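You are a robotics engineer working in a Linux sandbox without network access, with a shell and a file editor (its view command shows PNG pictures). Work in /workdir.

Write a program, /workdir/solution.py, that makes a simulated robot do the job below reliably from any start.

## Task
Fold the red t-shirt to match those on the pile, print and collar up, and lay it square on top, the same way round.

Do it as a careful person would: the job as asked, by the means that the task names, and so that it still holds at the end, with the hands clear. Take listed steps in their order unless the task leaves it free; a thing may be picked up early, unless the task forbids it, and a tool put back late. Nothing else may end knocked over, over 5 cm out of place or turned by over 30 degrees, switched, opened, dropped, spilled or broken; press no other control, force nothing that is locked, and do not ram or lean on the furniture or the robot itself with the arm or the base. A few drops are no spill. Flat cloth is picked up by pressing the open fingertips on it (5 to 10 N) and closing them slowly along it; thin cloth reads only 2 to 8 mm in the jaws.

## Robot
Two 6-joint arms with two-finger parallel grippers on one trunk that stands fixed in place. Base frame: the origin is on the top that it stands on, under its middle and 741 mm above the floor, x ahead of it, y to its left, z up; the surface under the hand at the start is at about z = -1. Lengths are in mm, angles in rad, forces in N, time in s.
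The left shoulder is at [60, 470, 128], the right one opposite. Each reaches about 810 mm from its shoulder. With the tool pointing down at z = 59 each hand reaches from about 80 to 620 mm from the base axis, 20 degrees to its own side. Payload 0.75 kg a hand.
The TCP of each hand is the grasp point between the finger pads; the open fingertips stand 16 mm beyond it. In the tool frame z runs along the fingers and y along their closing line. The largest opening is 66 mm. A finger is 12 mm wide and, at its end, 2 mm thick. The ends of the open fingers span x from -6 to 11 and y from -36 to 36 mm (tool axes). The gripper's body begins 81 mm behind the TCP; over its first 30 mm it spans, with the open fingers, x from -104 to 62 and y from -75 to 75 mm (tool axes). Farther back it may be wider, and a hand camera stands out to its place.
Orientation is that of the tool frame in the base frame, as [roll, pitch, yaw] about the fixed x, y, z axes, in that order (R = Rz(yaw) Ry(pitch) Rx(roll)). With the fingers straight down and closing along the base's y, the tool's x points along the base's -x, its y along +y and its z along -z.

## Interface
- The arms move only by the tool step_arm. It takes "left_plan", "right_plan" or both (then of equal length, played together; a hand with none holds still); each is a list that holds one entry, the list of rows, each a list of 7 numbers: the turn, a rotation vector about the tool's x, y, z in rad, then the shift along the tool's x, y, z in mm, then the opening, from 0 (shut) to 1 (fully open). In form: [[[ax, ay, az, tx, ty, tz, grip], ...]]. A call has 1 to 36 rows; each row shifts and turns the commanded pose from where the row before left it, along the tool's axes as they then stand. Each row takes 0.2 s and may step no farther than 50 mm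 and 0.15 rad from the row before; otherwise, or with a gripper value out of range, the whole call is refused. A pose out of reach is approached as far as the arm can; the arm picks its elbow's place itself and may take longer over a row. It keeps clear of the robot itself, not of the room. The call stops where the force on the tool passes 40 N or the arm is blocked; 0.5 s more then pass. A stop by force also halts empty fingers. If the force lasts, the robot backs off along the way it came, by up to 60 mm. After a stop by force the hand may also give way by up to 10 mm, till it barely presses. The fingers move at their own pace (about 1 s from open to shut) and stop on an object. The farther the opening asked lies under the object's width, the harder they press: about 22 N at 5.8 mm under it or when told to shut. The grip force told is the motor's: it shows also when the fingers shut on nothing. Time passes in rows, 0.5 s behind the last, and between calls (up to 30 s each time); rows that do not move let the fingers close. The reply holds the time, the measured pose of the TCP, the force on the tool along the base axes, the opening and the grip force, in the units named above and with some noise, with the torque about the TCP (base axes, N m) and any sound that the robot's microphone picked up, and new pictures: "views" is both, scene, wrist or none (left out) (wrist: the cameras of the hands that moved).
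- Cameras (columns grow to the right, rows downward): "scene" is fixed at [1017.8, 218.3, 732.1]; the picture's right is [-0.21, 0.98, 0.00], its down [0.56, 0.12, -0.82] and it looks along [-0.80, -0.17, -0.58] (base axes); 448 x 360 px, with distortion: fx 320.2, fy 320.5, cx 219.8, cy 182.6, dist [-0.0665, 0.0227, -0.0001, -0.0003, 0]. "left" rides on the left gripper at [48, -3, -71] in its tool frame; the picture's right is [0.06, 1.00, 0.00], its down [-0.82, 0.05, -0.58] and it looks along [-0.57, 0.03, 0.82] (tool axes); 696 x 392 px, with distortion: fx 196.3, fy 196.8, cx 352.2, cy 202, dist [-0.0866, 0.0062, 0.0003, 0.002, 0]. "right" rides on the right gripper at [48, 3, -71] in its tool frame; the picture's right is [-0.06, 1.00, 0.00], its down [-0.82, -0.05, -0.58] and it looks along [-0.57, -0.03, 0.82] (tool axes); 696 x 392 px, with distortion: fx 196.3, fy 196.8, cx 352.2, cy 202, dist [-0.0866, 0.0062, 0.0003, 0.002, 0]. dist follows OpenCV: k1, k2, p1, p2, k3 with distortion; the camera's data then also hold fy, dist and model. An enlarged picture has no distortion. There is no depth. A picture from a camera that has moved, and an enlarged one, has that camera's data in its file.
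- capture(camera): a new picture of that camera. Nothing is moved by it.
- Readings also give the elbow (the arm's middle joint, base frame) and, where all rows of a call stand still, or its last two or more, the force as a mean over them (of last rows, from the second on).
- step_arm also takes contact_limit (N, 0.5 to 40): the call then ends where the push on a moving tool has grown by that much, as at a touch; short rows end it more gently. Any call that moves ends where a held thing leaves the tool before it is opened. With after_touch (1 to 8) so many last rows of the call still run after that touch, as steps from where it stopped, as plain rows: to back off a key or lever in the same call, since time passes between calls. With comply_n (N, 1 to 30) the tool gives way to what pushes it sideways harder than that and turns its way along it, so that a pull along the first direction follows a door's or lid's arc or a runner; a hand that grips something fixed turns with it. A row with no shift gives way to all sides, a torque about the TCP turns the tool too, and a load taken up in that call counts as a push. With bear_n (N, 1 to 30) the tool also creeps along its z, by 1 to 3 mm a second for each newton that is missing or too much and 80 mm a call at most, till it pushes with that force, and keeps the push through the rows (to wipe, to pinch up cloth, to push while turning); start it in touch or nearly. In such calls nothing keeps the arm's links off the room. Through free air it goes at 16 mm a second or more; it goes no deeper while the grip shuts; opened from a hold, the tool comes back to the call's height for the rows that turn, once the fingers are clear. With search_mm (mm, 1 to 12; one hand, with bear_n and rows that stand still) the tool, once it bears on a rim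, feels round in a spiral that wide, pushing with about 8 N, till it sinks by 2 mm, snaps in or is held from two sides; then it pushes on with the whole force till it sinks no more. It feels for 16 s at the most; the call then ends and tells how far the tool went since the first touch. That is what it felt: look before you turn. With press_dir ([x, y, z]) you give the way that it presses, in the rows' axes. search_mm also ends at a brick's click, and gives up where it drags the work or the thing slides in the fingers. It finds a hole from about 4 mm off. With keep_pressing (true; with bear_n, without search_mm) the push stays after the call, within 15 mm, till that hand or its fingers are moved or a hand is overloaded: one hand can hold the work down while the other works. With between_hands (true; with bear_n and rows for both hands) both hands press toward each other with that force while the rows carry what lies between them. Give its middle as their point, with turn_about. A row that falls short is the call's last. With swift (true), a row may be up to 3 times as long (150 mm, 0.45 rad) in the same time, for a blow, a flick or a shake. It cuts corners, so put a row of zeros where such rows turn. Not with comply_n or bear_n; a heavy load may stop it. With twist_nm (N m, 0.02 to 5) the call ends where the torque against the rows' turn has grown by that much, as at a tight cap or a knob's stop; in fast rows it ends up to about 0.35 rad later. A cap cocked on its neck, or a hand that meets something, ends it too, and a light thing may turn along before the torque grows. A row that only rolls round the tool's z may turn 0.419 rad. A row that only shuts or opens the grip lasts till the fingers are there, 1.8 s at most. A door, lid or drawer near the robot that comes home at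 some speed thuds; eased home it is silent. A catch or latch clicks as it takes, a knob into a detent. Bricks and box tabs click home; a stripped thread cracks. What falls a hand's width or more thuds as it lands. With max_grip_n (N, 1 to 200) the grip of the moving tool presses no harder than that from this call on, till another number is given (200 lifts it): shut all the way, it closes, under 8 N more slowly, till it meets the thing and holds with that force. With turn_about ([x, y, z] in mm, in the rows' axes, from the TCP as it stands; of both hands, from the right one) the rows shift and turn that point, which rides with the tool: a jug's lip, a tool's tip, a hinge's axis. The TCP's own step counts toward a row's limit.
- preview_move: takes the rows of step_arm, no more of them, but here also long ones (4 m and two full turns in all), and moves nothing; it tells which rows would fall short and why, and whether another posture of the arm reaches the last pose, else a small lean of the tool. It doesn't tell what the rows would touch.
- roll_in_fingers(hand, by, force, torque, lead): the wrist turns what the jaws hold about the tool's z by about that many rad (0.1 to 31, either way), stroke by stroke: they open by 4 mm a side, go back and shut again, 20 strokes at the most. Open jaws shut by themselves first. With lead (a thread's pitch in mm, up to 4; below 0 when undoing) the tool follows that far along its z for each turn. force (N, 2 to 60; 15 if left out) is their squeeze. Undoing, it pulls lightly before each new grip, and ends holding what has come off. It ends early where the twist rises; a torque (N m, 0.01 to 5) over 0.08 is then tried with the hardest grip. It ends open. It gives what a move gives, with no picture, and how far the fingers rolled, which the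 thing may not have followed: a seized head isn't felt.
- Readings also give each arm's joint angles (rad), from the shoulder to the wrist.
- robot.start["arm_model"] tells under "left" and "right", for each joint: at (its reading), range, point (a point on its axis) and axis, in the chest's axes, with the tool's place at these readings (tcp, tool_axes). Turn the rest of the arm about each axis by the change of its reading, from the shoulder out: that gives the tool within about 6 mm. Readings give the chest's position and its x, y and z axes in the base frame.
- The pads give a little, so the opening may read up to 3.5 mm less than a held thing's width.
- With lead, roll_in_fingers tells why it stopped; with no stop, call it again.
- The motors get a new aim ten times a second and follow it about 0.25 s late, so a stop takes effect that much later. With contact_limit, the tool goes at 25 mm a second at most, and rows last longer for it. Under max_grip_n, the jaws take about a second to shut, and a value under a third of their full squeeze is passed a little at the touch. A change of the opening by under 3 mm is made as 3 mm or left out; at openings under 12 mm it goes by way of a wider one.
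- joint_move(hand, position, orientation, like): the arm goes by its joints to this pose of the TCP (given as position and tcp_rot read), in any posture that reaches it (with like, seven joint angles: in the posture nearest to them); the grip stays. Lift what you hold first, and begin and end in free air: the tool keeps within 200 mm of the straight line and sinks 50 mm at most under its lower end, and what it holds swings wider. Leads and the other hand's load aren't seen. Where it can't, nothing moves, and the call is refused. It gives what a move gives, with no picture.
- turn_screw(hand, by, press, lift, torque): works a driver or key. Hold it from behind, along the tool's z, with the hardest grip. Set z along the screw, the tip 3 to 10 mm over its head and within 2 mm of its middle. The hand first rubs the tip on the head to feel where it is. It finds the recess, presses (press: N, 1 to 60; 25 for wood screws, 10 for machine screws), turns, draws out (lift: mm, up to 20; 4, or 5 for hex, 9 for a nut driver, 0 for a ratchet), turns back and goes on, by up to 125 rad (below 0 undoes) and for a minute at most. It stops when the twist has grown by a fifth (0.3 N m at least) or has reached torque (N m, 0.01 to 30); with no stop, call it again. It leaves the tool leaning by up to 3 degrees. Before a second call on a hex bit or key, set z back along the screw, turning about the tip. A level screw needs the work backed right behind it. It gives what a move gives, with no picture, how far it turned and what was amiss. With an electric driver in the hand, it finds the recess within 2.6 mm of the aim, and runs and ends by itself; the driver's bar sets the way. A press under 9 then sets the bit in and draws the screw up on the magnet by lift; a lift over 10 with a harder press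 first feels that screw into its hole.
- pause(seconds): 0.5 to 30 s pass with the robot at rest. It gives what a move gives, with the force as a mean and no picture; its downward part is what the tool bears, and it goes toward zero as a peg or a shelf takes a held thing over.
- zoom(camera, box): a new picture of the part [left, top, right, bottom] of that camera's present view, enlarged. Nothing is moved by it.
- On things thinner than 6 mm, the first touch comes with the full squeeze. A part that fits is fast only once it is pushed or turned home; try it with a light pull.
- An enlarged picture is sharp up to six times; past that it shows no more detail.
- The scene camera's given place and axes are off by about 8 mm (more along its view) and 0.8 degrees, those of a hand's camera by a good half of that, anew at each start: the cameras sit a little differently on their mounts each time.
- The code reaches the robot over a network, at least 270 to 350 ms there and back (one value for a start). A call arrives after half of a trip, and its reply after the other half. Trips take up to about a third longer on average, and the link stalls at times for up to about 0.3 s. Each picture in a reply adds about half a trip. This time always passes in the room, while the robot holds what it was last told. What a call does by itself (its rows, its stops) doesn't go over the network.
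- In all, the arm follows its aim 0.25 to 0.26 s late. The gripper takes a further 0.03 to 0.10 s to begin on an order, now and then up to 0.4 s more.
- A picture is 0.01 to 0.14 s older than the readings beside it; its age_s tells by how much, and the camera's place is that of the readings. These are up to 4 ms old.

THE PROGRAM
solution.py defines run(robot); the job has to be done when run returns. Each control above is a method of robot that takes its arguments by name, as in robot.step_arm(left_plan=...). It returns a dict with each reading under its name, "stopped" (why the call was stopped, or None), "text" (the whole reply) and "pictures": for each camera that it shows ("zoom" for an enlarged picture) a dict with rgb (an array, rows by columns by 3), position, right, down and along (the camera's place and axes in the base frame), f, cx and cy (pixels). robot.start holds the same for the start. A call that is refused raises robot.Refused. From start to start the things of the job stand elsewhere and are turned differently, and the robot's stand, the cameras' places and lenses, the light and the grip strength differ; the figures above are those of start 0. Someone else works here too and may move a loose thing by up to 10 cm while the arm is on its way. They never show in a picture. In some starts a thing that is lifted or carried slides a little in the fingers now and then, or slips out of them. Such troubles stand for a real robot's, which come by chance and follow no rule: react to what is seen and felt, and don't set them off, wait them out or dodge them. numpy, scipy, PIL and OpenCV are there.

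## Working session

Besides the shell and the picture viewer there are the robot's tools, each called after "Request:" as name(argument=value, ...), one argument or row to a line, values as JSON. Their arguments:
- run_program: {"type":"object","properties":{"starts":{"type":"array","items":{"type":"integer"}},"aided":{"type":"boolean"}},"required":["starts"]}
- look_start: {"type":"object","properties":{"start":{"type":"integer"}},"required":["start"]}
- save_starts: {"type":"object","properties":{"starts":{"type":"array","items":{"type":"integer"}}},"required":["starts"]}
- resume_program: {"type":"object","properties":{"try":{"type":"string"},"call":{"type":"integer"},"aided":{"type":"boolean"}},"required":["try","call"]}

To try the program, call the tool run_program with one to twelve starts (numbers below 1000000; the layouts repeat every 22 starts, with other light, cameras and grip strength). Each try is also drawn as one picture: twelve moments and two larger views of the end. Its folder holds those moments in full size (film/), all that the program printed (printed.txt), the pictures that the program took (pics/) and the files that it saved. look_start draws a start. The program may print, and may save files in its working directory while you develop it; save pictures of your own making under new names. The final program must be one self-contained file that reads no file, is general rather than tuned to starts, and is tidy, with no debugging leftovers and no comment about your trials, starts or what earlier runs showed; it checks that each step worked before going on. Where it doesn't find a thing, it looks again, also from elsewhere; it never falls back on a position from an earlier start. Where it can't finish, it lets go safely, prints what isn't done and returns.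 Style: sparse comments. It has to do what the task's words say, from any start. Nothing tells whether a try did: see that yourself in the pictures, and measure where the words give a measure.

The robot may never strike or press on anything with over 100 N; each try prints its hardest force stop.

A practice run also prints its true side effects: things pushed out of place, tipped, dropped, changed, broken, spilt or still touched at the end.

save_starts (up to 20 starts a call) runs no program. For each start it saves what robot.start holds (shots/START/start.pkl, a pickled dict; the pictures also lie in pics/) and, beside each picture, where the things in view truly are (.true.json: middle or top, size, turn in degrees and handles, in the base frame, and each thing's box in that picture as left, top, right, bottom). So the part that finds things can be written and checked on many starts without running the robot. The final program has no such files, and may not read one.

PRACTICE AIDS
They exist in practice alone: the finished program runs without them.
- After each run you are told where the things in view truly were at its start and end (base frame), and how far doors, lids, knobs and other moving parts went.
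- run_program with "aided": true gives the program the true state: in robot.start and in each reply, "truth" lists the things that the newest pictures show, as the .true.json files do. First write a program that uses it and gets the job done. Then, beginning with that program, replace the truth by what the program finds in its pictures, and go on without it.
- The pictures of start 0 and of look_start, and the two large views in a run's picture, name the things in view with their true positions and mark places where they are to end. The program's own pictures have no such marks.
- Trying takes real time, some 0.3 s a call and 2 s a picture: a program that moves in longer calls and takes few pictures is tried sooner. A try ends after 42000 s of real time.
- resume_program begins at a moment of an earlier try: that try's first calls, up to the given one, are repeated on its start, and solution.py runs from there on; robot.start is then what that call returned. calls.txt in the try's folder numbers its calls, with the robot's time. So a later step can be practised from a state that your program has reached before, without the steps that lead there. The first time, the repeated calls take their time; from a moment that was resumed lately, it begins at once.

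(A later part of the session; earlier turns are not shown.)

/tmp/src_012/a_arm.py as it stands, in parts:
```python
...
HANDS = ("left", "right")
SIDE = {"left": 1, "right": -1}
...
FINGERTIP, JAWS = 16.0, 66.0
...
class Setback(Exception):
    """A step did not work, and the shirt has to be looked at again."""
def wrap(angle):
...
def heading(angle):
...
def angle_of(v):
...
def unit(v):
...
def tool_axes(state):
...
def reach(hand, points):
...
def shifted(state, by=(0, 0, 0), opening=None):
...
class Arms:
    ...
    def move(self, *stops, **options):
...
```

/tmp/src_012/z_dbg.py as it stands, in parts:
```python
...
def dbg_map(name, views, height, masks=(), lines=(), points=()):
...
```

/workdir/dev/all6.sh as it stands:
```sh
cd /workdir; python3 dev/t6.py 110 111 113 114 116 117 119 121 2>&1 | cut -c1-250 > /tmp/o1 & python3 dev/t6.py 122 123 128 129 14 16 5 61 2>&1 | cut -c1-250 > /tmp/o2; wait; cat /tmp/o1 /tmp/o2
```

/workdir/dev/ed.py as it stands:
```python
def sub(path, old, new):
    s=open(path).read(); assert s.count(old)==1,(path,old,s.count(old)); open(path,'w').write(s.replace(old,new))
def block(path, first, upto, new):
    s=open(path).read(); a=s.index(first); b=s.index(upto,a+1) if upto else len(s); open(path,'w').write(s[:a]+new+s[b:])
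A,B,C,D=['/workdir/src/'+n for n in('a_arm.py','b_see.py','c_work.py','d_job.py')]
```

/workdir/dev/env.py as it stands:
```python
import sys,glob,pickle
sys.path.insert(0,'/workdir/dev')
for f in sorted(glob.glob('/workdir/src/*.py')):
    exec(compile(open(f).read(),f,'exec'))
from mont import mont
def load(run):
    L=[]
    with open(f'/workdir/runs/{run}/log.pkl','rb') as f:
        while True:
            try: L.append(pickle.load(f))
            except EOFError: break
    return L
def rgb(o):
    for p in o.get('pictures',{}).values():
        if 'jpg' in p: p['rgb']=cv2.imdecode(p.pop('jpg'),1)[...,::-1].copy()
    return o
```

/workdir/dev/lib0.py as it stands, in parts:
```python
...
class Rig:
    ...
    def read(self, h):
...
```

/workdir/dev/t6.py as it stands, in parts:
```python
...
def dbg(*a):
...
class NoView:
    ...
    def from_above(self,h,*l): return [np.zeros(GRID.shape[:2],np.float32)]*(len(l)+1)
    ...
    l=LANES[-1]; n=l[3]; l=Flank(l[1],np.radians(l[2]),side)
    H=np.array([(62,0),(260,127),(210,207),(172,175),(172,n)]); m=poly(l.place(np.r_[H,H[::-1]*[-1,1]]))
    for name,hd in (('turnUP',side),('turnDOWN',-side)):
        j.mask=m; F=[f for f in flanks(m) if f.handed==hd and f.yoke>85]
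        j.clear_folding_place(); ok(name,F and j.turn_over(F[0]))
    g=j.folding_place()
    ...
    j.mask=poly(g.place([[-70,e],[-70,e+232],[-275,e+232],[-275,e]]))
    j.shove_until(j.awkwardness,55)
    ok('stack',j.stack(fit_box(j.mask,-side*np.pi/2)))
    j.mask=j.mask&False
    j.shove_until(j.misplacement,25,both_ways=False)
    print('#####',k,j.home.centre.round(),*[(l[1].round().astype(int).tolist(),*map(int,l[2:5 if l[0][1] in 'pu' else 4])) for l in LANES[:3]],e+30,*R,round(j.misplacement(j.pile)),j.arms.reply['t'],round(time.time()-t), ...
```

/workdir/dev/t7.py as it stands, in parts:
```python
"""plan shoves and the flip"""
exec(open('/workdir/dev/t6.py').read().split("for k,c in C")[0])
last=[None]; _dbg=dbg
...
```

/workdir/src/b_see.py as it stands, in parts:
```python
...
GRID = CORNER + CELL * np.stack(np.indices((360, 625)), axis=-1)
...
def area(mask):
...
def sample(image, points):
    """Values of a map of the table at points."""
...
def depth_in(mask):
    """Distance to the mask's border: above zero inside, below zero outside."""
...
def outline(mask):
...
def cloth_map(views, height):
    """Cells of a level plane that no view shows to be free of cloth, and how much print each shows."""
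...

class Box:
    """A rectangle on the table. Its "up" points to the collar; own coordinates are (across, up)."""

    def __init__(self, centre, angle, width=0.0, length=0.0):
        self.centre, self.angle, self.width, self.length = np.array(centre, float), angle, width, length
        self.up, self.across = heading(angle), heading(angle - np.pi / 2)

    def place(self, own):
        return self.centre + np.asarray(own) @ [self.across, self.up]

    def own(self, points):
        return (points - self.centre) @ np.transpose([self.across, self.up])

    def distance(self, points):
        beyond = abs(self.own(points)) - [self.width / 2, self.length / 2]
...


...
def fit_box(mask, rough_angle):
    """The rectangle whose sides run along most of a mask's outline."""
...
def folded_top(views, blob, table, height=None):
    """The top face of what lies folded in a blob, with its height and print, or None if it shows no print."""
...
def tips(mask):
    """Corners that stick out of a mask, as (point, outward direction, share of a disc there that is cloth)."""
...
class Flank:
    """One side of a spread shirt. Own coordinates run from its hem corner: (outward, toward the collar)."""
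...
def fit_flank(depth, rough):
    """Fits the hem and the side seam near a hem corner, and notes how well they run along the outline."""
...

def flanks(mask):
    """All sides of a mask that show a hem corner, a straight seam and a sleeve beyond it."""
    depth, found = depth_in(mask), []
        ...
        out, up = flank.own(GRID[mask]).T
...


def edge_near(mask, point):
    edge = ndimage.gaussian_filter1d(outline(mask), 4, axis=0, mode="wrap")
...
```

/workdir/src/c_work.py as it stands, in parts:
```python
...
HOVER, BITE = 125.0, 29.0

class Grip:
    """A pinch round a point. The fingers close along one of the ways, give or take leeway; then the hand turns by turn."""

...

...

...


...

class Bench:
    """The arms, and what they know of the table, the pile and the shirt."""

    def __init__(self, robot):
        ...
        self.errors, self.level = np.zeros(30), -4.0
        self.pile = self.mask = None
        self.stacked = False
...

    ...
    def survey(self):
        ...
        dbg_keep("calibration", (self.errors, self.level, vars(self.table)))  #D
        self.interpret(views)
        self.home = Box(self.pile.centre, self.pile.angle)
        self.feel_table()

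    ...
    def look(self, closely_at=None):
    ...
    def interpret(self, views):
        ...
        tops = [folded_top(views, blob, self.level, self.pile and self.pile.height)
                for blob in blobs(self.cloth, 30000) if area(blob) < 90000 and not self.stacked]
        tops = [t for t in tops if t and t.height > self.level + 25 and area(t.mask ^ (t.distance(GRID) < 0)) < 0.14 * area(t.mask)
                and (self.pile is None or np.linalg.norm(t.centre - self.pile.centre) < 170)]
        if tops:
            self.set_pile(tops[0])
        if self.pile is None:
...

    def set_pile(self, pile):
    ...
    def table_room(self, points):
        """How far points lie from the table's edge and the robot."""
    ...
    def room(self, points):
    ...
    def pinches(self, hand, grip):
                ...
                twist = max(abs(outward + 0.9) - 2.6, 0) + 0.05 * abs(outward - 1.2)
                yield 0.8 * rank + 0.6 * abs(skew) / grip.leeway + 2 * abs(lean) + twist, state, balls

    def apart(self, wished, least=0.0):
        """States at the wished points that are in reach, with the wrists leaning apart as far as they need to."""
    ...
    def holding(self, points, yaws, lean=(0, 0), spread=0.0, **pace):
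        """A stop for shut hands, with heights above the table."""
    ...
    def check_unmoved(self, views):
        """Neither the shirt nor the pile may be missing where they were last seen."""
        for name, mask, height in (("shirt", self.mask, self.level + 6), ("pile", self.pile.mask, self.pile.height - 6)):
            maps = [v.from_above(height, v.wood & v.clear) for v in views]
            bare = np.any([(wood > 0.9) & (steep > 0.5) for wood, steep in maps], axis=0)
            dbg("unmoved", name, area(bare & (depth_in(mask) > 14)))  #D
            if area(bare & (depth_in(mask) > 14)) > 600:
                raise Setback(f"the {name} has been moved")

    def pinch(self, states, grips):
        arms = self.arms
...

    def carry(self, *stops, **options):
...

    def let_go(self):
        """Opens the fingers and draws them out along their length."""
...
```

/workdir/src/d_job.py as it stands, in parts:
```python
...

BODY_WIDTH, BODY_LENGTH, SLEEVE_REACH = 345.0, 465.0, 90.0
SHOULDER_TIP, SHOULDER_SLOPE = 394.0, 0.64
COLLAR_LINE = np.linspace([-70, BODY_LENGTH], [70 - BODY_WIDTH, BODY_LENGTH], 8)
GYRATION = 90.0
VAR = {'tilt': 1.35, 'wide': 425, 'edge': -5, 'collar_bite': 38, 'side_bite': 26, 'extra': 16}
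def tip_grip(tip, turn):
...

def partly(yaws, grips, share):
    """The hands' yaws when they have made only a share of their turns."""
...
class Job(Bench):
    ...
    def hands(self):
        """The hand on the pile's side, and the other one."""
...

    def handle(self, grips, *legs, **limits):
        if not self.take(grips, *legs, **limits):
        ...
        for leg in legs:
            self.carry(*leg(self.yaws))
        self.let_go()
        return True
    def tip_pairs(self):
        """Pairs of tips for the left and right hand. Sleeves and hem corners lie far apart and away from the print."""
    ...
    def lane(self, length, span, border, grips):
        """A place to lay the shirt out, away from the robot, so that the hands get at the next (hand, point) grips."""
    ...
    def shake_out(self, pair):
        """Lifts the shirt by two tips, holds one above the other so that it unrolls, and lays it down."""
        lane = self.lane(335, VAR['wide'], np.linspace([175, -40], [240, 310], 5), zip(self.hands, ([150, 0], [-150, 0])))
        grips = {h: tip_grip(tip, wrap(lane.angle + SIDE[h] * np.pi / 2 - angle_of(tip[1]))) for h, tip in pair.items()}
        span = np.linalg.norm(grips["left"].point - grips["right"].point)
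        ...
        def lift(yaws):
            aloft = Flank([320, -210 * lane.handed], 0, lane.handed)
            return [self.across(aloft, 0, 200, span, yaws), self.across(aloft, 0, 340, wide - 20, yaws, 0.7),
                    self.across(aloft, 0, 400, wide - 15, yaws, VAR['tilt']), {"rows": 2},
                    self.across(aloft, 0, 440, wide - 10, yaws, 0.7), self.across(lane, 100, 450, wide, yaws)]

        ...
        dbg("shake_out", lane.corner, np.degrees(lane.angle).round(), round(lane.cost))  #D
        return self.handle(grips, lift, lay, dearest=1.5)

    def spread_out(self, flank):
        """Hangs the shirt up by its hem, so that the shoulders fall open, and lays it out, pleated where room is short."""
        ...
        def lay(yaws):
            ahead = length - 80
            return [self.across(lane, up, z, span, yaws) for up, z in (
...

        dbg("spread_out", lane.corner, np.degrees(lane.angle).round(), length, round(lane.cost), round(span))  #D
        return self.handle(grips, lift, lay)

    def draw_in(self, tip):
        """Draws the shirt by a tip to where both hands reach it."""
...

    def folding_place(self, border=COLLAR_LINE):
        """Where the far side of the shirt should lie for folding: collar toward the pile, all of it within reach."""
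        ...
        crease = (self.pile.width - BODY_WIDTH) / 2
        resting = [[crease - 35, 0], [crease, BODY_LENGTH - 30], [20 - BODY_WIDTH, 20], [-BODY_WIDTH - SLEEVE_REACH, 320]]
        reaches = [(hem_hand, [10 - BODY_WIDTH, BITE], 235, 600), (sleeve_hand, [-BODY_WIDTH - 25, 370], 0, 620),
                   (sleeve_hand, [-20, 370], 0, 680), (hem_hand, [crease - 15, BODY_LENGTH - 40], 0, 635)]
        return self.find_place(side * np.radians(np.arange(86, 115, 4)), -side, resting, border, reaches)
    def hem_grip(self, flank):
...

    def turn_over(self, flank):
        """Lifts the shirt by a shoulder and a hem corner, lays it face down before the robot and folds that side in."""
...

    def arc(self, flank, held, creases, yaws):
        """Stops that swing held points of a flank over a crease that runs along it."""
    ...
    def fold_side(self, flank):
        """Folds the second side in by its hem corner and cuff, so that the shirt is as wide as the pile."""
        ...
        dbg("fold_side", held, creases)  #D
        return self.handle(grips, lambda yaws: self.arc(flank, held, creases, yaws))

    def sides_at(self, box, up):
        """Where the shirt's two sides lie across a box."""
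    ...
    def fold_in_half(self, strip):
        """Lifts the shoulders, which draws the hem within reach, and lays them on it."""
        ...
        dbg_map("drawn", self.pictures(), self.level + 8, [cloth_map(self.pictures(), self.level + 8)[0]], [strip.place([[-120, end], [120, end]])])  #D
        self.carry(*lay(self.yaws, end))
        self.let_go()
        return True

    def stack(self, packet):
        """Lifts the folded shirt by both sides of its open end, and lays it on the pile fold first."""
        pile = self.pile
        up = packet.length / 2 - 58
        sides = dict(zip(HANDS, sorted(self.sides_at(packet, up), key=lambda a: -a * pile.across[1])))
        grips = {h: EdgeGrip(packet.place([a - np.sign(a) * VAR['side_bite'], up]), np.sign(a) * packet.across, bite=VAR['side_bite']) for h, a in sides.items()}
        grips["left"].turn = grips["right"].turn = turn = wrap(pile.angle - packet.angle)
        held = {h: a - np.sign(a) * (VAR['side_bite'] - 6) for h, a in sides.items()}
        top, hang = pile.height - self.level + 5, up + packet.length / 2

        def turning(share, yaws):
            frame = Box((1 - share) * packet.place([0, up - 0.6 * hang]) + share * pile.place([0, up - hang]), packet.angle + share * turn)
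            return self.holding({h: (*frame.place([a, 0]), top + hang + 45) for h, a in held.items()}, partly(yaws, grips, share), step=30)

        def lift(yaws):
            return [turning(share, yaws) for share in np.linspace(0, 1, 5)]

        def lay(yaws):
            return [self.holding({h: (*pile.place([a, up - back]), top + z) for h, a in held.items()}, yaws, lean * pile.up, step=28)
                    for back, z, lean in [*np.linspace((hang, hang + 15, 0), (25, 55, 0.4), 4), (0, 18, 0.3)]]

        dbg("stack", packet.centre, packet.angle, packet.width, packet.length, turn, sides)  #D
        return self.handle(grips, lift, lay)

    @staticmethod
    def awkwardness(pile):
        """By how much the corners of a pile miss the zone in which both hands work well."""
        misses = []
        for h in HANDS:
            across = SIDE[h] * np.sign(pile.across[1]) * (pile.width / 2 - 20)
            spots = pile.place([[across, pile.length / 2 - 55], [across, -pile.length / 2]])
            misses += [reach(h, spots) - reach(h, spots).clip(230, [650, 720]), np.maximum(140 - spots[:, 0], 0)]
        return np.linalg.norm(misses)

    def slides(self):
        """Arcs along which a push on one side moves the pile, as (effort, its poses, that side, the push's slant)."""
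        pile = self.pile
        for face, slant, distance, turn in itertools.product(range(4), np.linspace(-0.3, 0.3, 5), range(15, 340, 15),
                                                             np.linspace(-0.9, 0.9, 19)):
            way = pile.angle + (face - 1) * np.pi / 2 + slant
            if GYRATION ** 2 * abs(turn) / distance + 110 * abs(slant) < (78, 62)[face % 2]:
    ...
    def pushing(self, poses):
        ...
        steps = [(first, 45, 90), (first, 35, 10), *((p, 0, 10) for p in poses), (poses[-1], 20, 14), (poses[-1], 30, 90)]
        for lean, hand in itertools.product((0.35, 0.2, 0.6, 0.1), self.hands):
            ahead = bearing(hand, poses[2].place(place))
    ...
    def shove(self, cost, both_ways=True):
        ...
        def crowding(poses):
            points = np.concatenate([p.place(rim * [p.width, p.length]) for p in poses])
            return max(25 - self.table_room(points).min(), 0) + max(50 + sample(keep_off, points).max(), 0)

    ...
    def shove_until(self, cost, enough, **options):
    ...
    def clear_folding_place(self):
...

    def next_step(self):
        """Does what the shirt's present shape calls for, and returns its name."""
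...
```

```bash
cd /workdir && cp -r src /tmp/src_013 && cat > /tmp/p.py <<'E'
exec(open('/workdir/dev/ed.py').read())
# ---- seeing
block(B,'def flanks(mask):','def edge_near','''def flanks(mask, laid=None):
    """Sides of a mask that show a hem corner, a straight seam and a sleeve. Where the hem was just laid, less will do."""
    depth, found = depth_in(mask), []
    for (point, outward, _), handed in itertools.product(tips(mask), (1, -1)):
        flank = fit_flank(depth, Flank(point, angle_of(outward) - handed * 0.75 * np.pi, handed))
        out, up = flank.own(GRID[mask]).T
        lower, middle, sleeve = (up > 20) & (up < 90), abs(out + 140) < 60, (out > 22) & (up > 120)
        if not lower.any() or not middle.any():
            continue
        flank.width, flank.length = -np.percentile(out[lower], 1), np.percentile(up[middle], 99.5)
        hem = abs(sample(depth, flank.place(np.linspace([-20, 0], [25 - flank.width, 0], 20)))).max()
        expected = laid is not None and abs(wrap(flank.angle - laid)) < 0.4 and flank.misfit < 20
        flank.open = expected or (area(sleeve) > 700 and flank.length > BODY_LENGTH - 50)
        flank.doubt = flank.misfit + abs(flank.width - BODY_WIDTH) / 5 + 8 * (area(sleeve) < 700) + (np.percentile(up, 1) < -15) * 20
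        if 235 < flank.width < 375 and flank.length > 220 and (expected or (flank.misfit < 9 and hem < 20)):
            found.append(flank)
    return sorted(found, key=lambda f: f.doubt)


''')
sub(B,'''class Box:
''','''def is_missing(view, mask, height):
    """Whether a view shows bare table well inside a mask."""
    wood, steep = view.from_above(height, view.wood & view.clear)
    return area((wood > 0.9) & (steep > 0.5) & (depth_in(mask) > 16)) > 600


class Box:
''')
# ---- handling
block(C,'class Grip:','class Bench:','''class TipGrip:
    """The fingers close across a tip. They lean away from the heap, narrow side to it, and so take nothing else."""

    tilt, leeway = 0.0, 0.8

    def __init__(self, tip, turn):
        self.point, self.outward, self.turn = tip[0] - VAR['tip'] * tip[1], tip[1], turn
        self.ways = [heading(angle_of(self.outward) + np.pi / 2)]

    def stance(self, way, skew):
        """Where the middle of the jaws comes down, and their opening."""
        return self.point, 0.72

    def dislike(self, yaw, lean):
        return 2 * abs(lean - 0.3) if heading(yaw) @ self.outward < 0 else 1.2 + 2 * abs(lean + 0.5)


class EdgeGrip:
    """One finger comes down on the point, a bite inside an edge, and the other, a little lower, beside the edge.

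    They close along one of the ways, give or take leeway; afterwards the hand turns by turn.
    """

    tilt, turn = 0.06, 0.0

    def __init__(self, point, *ways, bite=BITE, leeway=0.55):
        self.point, self.ways, self.bite, self.leeway = point, ways, bite, leeway

    def stance(self, way, skew):
        span = (self.bite + 12) / np.cos(skew)
        return self.point + span / 2 * heading(angle_of(way) + skew), span / JAWS

    @staticmethod
    def dislike(yaw, lean):
        return 2 * abs(lean)


''')
sub(C,"0.6 * abs(skew) / grip.leeway + 2 * abs(lean) + twist","0.6 * abs(skew) / grip.leeway + grip.dislike(yaw, lean) + twist")
block(C,'''        for name, mask, height in (("shirt"''','    def pinch(','''        for name, mask, height in (("shirt", self.mask, self.level + 6), ("pile", self.pile.mask, self.pile.height - 6)):
            if any(is_missing(v, mask, height) for v in views):
                raise Setback(f"the {name} has been moved")

''')
sub(C,'''        self.interpret(views)
        self.home = Box(self.pile.centre, self.pile.angle)
''','''        latest = cloth_map(views[-7:], self.level + 6)[0]
        dbg("stale views", [i for i, v in enumerate(views) if is_missing(v, depth_in(latest) > 10, self.level)])  #D
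        self.interpret([v for v in views[:-7] if not is_missing(v, depth_in(latest) > 10, self.level)] + views[-7:])
        self.home = Box(self.pile.centre, self.pile.angle)
''')
sub(C," if area(blob) < 90000 and not self.stacked]"," if area(blob) < 90000]")
sub(C,"< 0.14 * area(t.mask)","< 0.2 * area(t.mask)")
sub(C,"        if tops:\n","        if tops and self.stacked != 'unchecked':\n")
sub(C,"self.pile = self.mask = None","self.pile = self.mask = self.laid = None")
block(C,'    def let_go(self):',None,'''    def let_go(self, onward=(0, 0)):
        """Opens the fingers, brushes the edge between them flat by moving onward, and draws them out along their length."""
        states, self.yaws = {h: self.arms.state[h] for h in self.yaws}, {}
        opened = self.apart({h: shifted(s, (0, 0, 15 * abs(tool_axes(s)[2, 1])), 0.45) for h, s in states.items()})
        brushed = self.apart({h: shifted(s, (*onward, 3)) for h, s in opened.items()})
        out = self.apart({h: shifted(s, -40 * tool_axes(s)[:, 2]) for h, s in brushed.items()})
        self.arms.move(opened, {"rows": 2}, brushed | {"step": 20}, out | {"step": 20}, self.over(out, HOVER - 40))
''')
# ---- job
block(D,"SHOULDER_TIP, SHOULDER_SLOPE","COLLAR_LINE","CUFF_CORNER, SHOULDER_SLOPE = np.array([88.0, 338.0]), 0.57\n")
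block(D,"VAR = {","def partly","VAR = {'tip': 17, 'tilt': 1.0, 'wide': 435, 'cuff': 45, 'collar_bite': 38, 'extra': 16, 'hold': 'side', 'bite': 26, 'drag': 45, 'brush': 25, 'flop': 45}\n\n\n")
sub(D,"BODY_WIDTH, BODY_LENGTH, SLEEVE_REACH = 345.0, 465.0, 90.0","BODY_WIDTH, BODY_LENGTH = 345.0, 465.0")
sub(D,"[-BODY_WIDTH - SLEEVE_REACH, 320]","[-BODY_WIDTH - CUFF_CORNER[0] - 25, CUFF_CORNER[1]]")
sub(D,"(sleeve_hand, [-BODY_WIDTH - 25, 370], 0, 620)","(sleeve_hand, [-BODY_WIDTH - 60, 340], 0, 630)")
sub(D,"(sleeve_hand, [-20, 370], 0, 680)","(sleeve_hand, [0, 340], 0, 700)")
sub(D,"    def handle(self, grips, *legs, **limits):","    def handle(self, grips, *legs, onward=(0, 0), **limits):")
sub(D,'''            self.carry(*leg(self.yaws))
        self.let_go()''','''            self.carry(*leg(self.yaws))
        self.let_go(onward)''')
sub(D,"grips = {h: tip_grip(tip, wrap","grips = {h: TipGrip(tip, wrap")
sub(D,'''self.across(aloft, 0, 340, wide - 20, yaws, 0.7),
                    self.across(aloft, 0, 400, wide - 15, yaws, VAR['tilt']), {"rows": 2},
                    self.across(aloft, 0, 440, wide - 10, yaws, 0.7), self.across''','''self.across(aloft, 0, 380, wide - 15, yaws, VAR['tilt']),
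                    self.across''')
sub(D,"dearest=1.5)","dearest=2)")
sub(D,"ahead = length - 80","ahead = length - 100")
sub(D,'''round(lane.cost), round(span))  #D
        return self.handle(grips, lift, lay)''','''round(lane.cost), round(span))  #D
        if self.handle(grips, lift, lay, onward=15 * lane.up):
            self.laid = lane.angle + np.pi
        return self.laid is not None''')
block(D,"    def draw_in(","    def folding_place",'''    def draw_in(self, pair):
        """Draws the shirt by one of two tips, so that they come to lie side by side between the arms."""
        spots = GRID[::4, ::4].reshape(-1, 2)
        cramped = 5 * np.maximum(50 - self.room(spots), 0)
        half = np.linalg.norm(pair["left"][0] - pair["right"][0]) / 2
        goals = {h: spots[np.argmin(np.linalg.norm(spots - [290, half * SIDE[h] - 90 * SIDE[self.hands[0]]], axis=1) + cramped)]
                 for h in HANDS}
        middle = GRID[self.mask].mean(axis=0)
        for end in sorted(HANDS, key=lambda h: -np.linalg.norm(goals[h] - middle)):
            tip, goal = pair[end], goals[end]
            hand = min(HANDS, key=lambda h: abs(reach(h, tip[0]) - 380))
            grip = TipGrip(tip, np.clip(wrap(angle_of(goal - middle) - angle_of(tip[1])), -1, 1))
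            dbg("draw_in", tip[0], goal)  #D
            if np.linalg.norm(goal - tip[0]) > 70 and self.handle(
                    {hand: grip}, lambda yaws: [self.holding({hand: (*goal, z)}, yaws, step=35) for z in (35, 10)]):
                return True
        return False

''')
block(D,"    def turn_over(","    def arc(",'''    def turn_over(self, flank, fold):
        """Lifts the shirt by a sleeve and a hem corner, lays it across before the robot and, with fold, folds that side in."""
        sleeve_hand, hem_hand = self.hands
        goal = self.folding_place()
        edge = flank.own(outline(self.mask))
        cuff = edge[(edge @ [1, 0.7]).argmax()]
        ring = edge[abs(np.linalg.norm(edge - cuff, axis=1) - 60) < 4]
        along = unit(ring[(ring @ [-1, 1]).argmax()] - cuff)
        upward, level_upward = np.array([along[1], -along[0]]), heading(np.pi / 2 - SHOULDER_SLOPE)
        grips = {hem_hand: self.hem_grip(flank), sleeve_hand: EdgeGrip(
            edge_near(self.mask, flank.place(cuff + VAR['cuff'] * along)) - BITE * flank.way(upward), flank.way(upward))}
        grips[hem_hand].turn = turn = wrap(goal.angle - flank.angle)
        grips[sleeve_hand].turn = turn + wrap(angle_of(goal.way(level_upward * [-1 if fold else 1, 1])) - angle_of(flank.way(upward)) - turn)
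        held = {hem_hand: np.array([-BITE, BITE]),
                sleeve_hand: CUFF_CORNER + VAR['cuff'] * heading(np.pi - SHOULDER_SLOPE) - (BITE - 5) * level_upward}
        line = grips[sleeve_hand].point - grips[hem_hand].point
        nearest = {hem_hand: -BODY_WIDTH - 35, sleeve_hand: -BODY_WIDTH - CUFF_CORNER[0] - 20}
        aside = next(d for d in range(0, 400, 10) if np.linalg.norm(goal.place([nearest[sleeve_hand], held[sleeve_hand][1] - d])) > 150)

        def hanging(out, z, yaws, back=0.0, **pace):
            return self.holding({h: (*goal.place([np.clip(out, nearest[h], p[0]), p[1] - back]), max(z + p[0], 28))
                                 for h, p in held.items()}, yaws, **pace)

        def turning(share, z, yaws):
            middle = (1 - share) * (grips[hem_hand].point + line / 2 - 100 * flank.out) + share * goal.place([-260, 185 - aside])
            frame = Flank(middle, angle_of(line) + share * (turn + wrap(flank.angle - angle_of(line))), goal.handed)
            return self.holding({h: (*frame.place([0, p[1] - 185]), z + p[0]) for h, p in held.items()}, partly(yaws, grips, share))

        def lift(yaws):
            return [turning(share, z, yaws) for share, z in ((0, 200), (0.25, 360), (0.5, 460), (0.75, 480), (1, 480))]

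        def lay(yaws):
            return [hanging(-500, 480, yaws, aside), hanging(-500, 450, yaws, aside), hanging(-BODY_WIDTH - 15, BODY_WIDTH + 5, yaws),
                    hanging(-100, 110, yaws), hanging(-15, 25, yaws, step=35)]

        def finish(yaws):
            if fold:
                return self.arc(goal, held, dict.fromkeys(HANDS, (self.strip_width - BODY_WIDTH) / 2), yaws)
            return [self.holding({h: (*goal.place(p), 14) for h, p in held.items()}, yaws)]

        dbg("turn_over", fold, goal.corner, np.degrees(goal.angle).round(), round(goal.cost), aside, cuff.round(), along.round(2))  #D
        return self.handle(grips, lift, lay, finish, onward=-fold * VAR['brush'] * goal.out)

''')
sub(B,'''    def place(self, own):
        return self.corner + np.asarray(own) @ [self.out, self.up]
''','''    def way(self, own):
        return np.asarray(own) @ [self.out, self.up]

    def place(self, own):
        return self.corner + self.way(own)
''')
sub(D,"lambda yaws: self.arc(flank, held, creases, yaws))","lambda yaws: self.arc(flank, held, creases, yaws), onward=-VAR['brush'] * flank.out)")
sub(D,'''        self.carry(*lay(self.yaws, end))
        self.let_go()''','''        self.carry(*lay(self.yaws, end))
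        self.let_go(-VAR['flop'] * strip.up)''')
block(D,"    def stack(","    def slides(",'''    def stack(self, packet):
        """Hangs the folded shirt up by both ends of its fold, and draws it onto the pile collar first."""
        pile, bite = self.pile, VAR['bite']
        own = packet.own(GRID[self.mask])
        sides = self.sides_at(packet, 35 - packet.length / 2) + [bite, -bite]
        held = dict(zip(HANDS, sorted(sides, key=lambda a: -a * pile.across[1])))
        grips = {h: EdgeGrip(packet.place([a, own[abs(own[:, 0] - a) < 6, 1].min() + bite]),
                             np.sign(a) * packet.across if VAR['hold'] == 'side' else -packet.up, bite=bite) for h, a in held.items()}
        grips["left"].turn = grips["right"].turn = turn = wrap(pile.angle - packet.angle)
        half = np.ptp(sides) / 2 + (8 if VAR['hold'] == 'side' else 3)
        top, hang, end = pile.height - self.level + 5, pile.length + VAR['extra'] - bite, bite - pile.length / 2 - 8
        first = end + hang + VAR['drag']

        def over(frame, up, z, yaws):
            return self.holding({h: (*frame.place([np.sign(a) * half, up]), z) for h, a in held.items()}, yaws, step=30)

        def lift(yaws):
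            start = packet.place([0, 80 - packet.length / 2])
            return [over(Box(start + share * (pile.place([0, first]) - start), packet.angle + share * turn), 0,
                         top + hang + 30, partly(yaws, grips, share)) for share in np.linspace(0, 1, 5)]

        def touch(yaws):
            return [over(pile, up, top + z, yaws) for up, z in ((first, hang - 5), (end + 130, 125))]

        def lay(yaws):
            return [over(pile, up, top + z, yaws) for up, z in ((end + 30, 50), (end, 16))]

        dbg("stack", packet.centre, packet.angle, packet.width, packet.length, turn, sides)  #D
        return self.handle(grips, lift, touch, lay, onward=-15 * (VAR['hold'] == 'end') * pile.up)

    def awkwardness(self, pile):
        """By how much a pile misses the zone in which both hands can draw a shirt onto it."""
        run_up = pile.length / 2 + 55
        misses = [np.maximum(10 - self.table_room(pile.place([[a, run_up] for a in (-pile.width / 2, pile.width / 2)])), 0)]
        for h in HANDS:
            across = SIDE[h] * np.sign(pile.across[1]) * (pile.width / 2 - 20)
            spots = pile.place([[across, run_up], [across, 20 - pile.length / 2]])
            misses += [reach(h, spots) - reach(h, spots).clip([140, 230], 710), np.maximum(90 - spots[:, 0], 0)]
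        return np.linalg.norm(misses)

''')
sub(D,"max(50 + sample(keep_off, points).max(), 0)","max(35 + sample(keep_off, points).max(), 0)")
sub(D,"itertools.product((0.35, 0.2, 0.6, 0.1), self.hands)","itertools.product((0.5 if self.stacked else 0.35, 0.3, 0.2, 0.6, 0.1), self.hands)")
block(D,"    def next_step(",None,'''    def inspect(self):
        """Checks how the shirt lies on the pile, and from then on takes the two as one."""
        self.look(self.pile.centre)
        pile = self.pile
        top = folded_top(self.views, self.cloth & (pile.distance(GRID) < 80), self.level)
        dbg_map("end", self.views, pile.height + 20, [], [pile])  #D
        if top is None:
            raise Setback("the shirt does not lie on the pile")
        dbg("TOP", pile.own(top.centre).round(), round(top.width), round(top.length), np.degrees(wrap(top.angle - pile.angle)).round(), top.height - self.level, (pile.own(top.print) - pile.own(pile.print)).round(), pile.distance(outline(top.mask)).max().round())  #D
        if abs(wrap(top.angle - pile.angle)) > 0.3:
            raise Setback("the shirt lies askew")
        self.home = Box(self.home.place(pile.own(top.centre)), self.home.angle + wrap(top.angle - pile.angle))
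        self.set_pile(top)
        self.stacked = True

    def next_step(self):
        """Does what the shirt's present shape calls for, and returns its name."""
        side = SIDE[self.hands[0]]
        ink = area((self.ink > 0.4) & self.mask)
        box = fit_box(self.mask, side * np.pi / 2)
        dbg("box", box.centre.round(), np.degrees(box.angle).round(), round(box.width), round(box.length), round(area(self.mask) / box.width / box.length, 2), "ink", ink)  #D
        if abs(box.width - self.pile.width) < 50 and abs(area(self.mask) / (box.width * box.length) - 1) < 0.1:
            if ink > 2500 and abs(box.length - self.pile.length) < 45:
                self.shove_until(self.awkwardness, 30)
                if self.stack(fit_box(self.mask, box.angle + np.pi)):
                    self.stacked = "unchecked"
                    return "stack"
            if ink < 600 and abs(box.length - BODY_LENGTH) < 45 and box.width < 245 and self.fold_in_half(box):
                return "half"
        found, self.laid = flanks(self.mask, self.laid), None
        dbg("flanks", [(f.corner.round().tolist(), round(np.degrees(f.angle)), f.handed, round(f.doubt), round(f.width), round(f.length), int(f.open)) for f in found])  #D
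        for flank in found:
            if ink < 600 and flank.length > BODY_LENGTH - 30 and flank.width < BODY_WIDTH - 40 and flank.open and self.fold_side(flank):
                return "side"
        wanted = side if ink > 1500 else -side
        for flank in sorted(found, key=lambda f: f.handed != wanted):
            if flank.open and flank.handed in (wanted, side):
                self.clear_folding_place()
                if self.turn_over(flank, flank.handed == wanted):
                    return "turn"
        for flank in found:
            if self.spread_out(flank):
                return "spread"
        pair = self.tip_pairs()[0]
        if self.shake_out(pair):
            return "shake"
        if self.draw_in(pair):
            return "draw"
        raise Setback("the shirt is out of reach")
''')
s=open('/workdir/dev/t6.py').read()
s=s.replace("F=[f for f in flanks(m) if f.handed==hd and f.yoke>85]","F=[f for f in flanks(m,l.angle+np.pi) if f.handed==hd and f.open]").replace("j.turn_over(F[0])","j.turn_over(F[0],True)").replace("j.awkwardness,55","j.awkwardness,30")
s=s.replace("[(62,0),(260,127),(210,207),(172,175),(172,n)]","[(62,0),(222,50),(205,140),(150,135),(172,n)]").replace("e+30,*R,","e+30,*R,P.round(),round(np.degrees(PA)),round(AW),").replace("    ok('stack'","    P,PA,AW=j.pile.centre,j.pile.angle,j.awkwardness(j.pile); VAR['hold']='end'; ok('stackE',j.stack(fit_box(j.mask,-side*np.pi/2))); VAR['hold']='side'\n    ok('stack'").replace("    j.mask=j.mask&False","    j.mask=j.mask&False; j.stacked=True")
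open('/workdir/dev/t6.py','w').write(s)
E
python3 /tmp/p.py && sh dev/all6.sh
```

```text
no plan (6936, [('right', [445.0, -300.0], 289), ('left', [167.0, -203.0], 24)]) 
   [-1.3  0.8] stop 6 ['left hit'] {'left': [85.3, -126.0, 513.9, 0.8, 0.1, -1.3], 'right': [241.7, -406.9, 447.7, -1.3, 0.3, 0.1]} 
   [1.9 0.6] stop 6 ['left hit'] {'left': [85.3, -126.0, 513.9, 0.6, 0.1, -1.3], 'right': [241.7, -406.9, 447.7, 1.9, 0.3, 0.1]} 
   [-0.8  0.8] stop 6 ['left hit'] {'left': [85.3, -126.0, 513.9, 0.8, 0.1, -1.3], 'right': [241.7, -406.9, 447.7, -0.8, 0.3, 0.1]} 
   [-1.8  0.8] stop 6 ['left hit'] {'left': [85.3, -126.0, 513.9, 0.8, 0.1, -1.3], 'right': [241.7, -406.9, 447.7, -1.8, 0.3, 0.1]}
no plan (690, [('right', [565.0, -49.0], 23), ('left', [312.0, 106.0], 30)]) 
   [-0.8  1.4] stop 6 ['left hit'] {'left': [85.3, -126.0, 513.9, 1.3, 0.1, -1.3], 'right': [241.7, -406.9, 447.7, -0.8, 0.3, 0.1]} 
   [0.3 1.1] stop 6 ['left hit'] {'left': [85.3, -126.0, 513.9, 1.1, 0.1, -1.3], 'right': [241.7, -406.9, 447.7, 0.3, 0.3, 0.1]} 
   [ 2.4 -2. ] stop 6 ['left hit'] {'left': [85.3, -126.0, 513.9, -2.0, 0.1, -1.3], 'right': [241.7, -406.9, 447.7, 2.4, 0.3, 0.1]} 
   [0.  1.1] stop 6 ['left hit'] {'left': [85.3, -126.0, 513.9, 1.1, 0.1, -1.3], 'right': [241.7, -406.9, 447.7, 0.0, 0.3, 0.1]}
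Traceback (most recent call last):
  File "/workdir/dev/t6.py", line 50, in <module>
    print('#####',k,j.home.centre.round(),*[(l[1].round().astype(int).tolist(),*map(int,l[2:5 if l[0][1] in 'pu' else 4])) for l in LANES[:3]],e+30,*R,P.round(),round(np.degrees(PA)),round(AW),round(j.misplacement(j.pile)),j.arms.reply['t'],round(tim
                                             ^^^^^^^^^^
AttributeError: 'bool' object has no attribute 'round'
no plan (21975, [('right', [344.0, -206.0], 293), ('left', [108.0, 83.0], 75)]) 
   [-1.2  0.9] stop 6 ['left hit'] {'left': [104.5, -129.7, 515.6, 0.9, 0.1, -1.4], 'right': [266.5, -403.9, 449.4, -1.2, 0.3, 0.1]} 
   [-1.2  1.2] stop 6 ['left hit'] {'left': [104.5, -129.7, 515.6, 1.2, 0.1, -1.4], 'right': [266.5, -403.9, 449.4, -1.2, 0.3, 0.1]} 
   [1.9 1.2] stop 6 ['left hit'] {'left': [104.5, -129.7, 515.6, 1.2, 0.1, -1.4], 'right': [266.5, -403.9, 449.4, 1.9, 0.3, 0.1]} 
   [2.4 0.9] stop 6 ['left hit'] {'left': [104.5, -129.7, 515.6, 0.9, 0.1, -1.4], 'right': [266.5, -403.9, 449.4, 2.4, 0.3, 0.1]}
no plan (510, [('right', [576.0, -44.0], 34), ('left', [387.0, 278.0], 15)]) 
   [0.3 1.4] stop 6 ['left hit'] {'left': [104.5, -129.7, 515.6, 1.3, 0.1, -1.4], 'right': [266.5, -403.9, 449.4, 0.3, 0.3, 0.1]} 
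   [3.2 1.4] stop 6 ['left hit'] {'left': [104.5, -129.7, 515.6, 1.3, 0.1, -1.4], 'right': [266.5, -403.9, 449.4, 3.1, 0.3, 0.1]} 
   [ 3.  -1.7] stop 6 ['left hit'] {'left': [104.5, -129.7, 515.6, -1.7, 0.1, -1.4], 'right': [266.5, -403.9, 449.4, 3.0, 0.3, 0.1]}
Traceback (most recent call last):
  File "/workdir/dev/t6.py", line 50, in <module>
    print('#####',k,j.home.centre.round(),*[(l[1].round().astype(int).tolist(),*map(int,l[2:5 if l[0][1] in 'pu' else 4])) for l in LANES[:3]],e+30,*R,P.round(),round(np.degrees(PA)),round(AW),round(j.misplacement(j.pile)),j.arms.reply['t'],round(tim
                                             ^^^^^^^^^^
AttributeError: 'bool' object has no attribute 'round'
```

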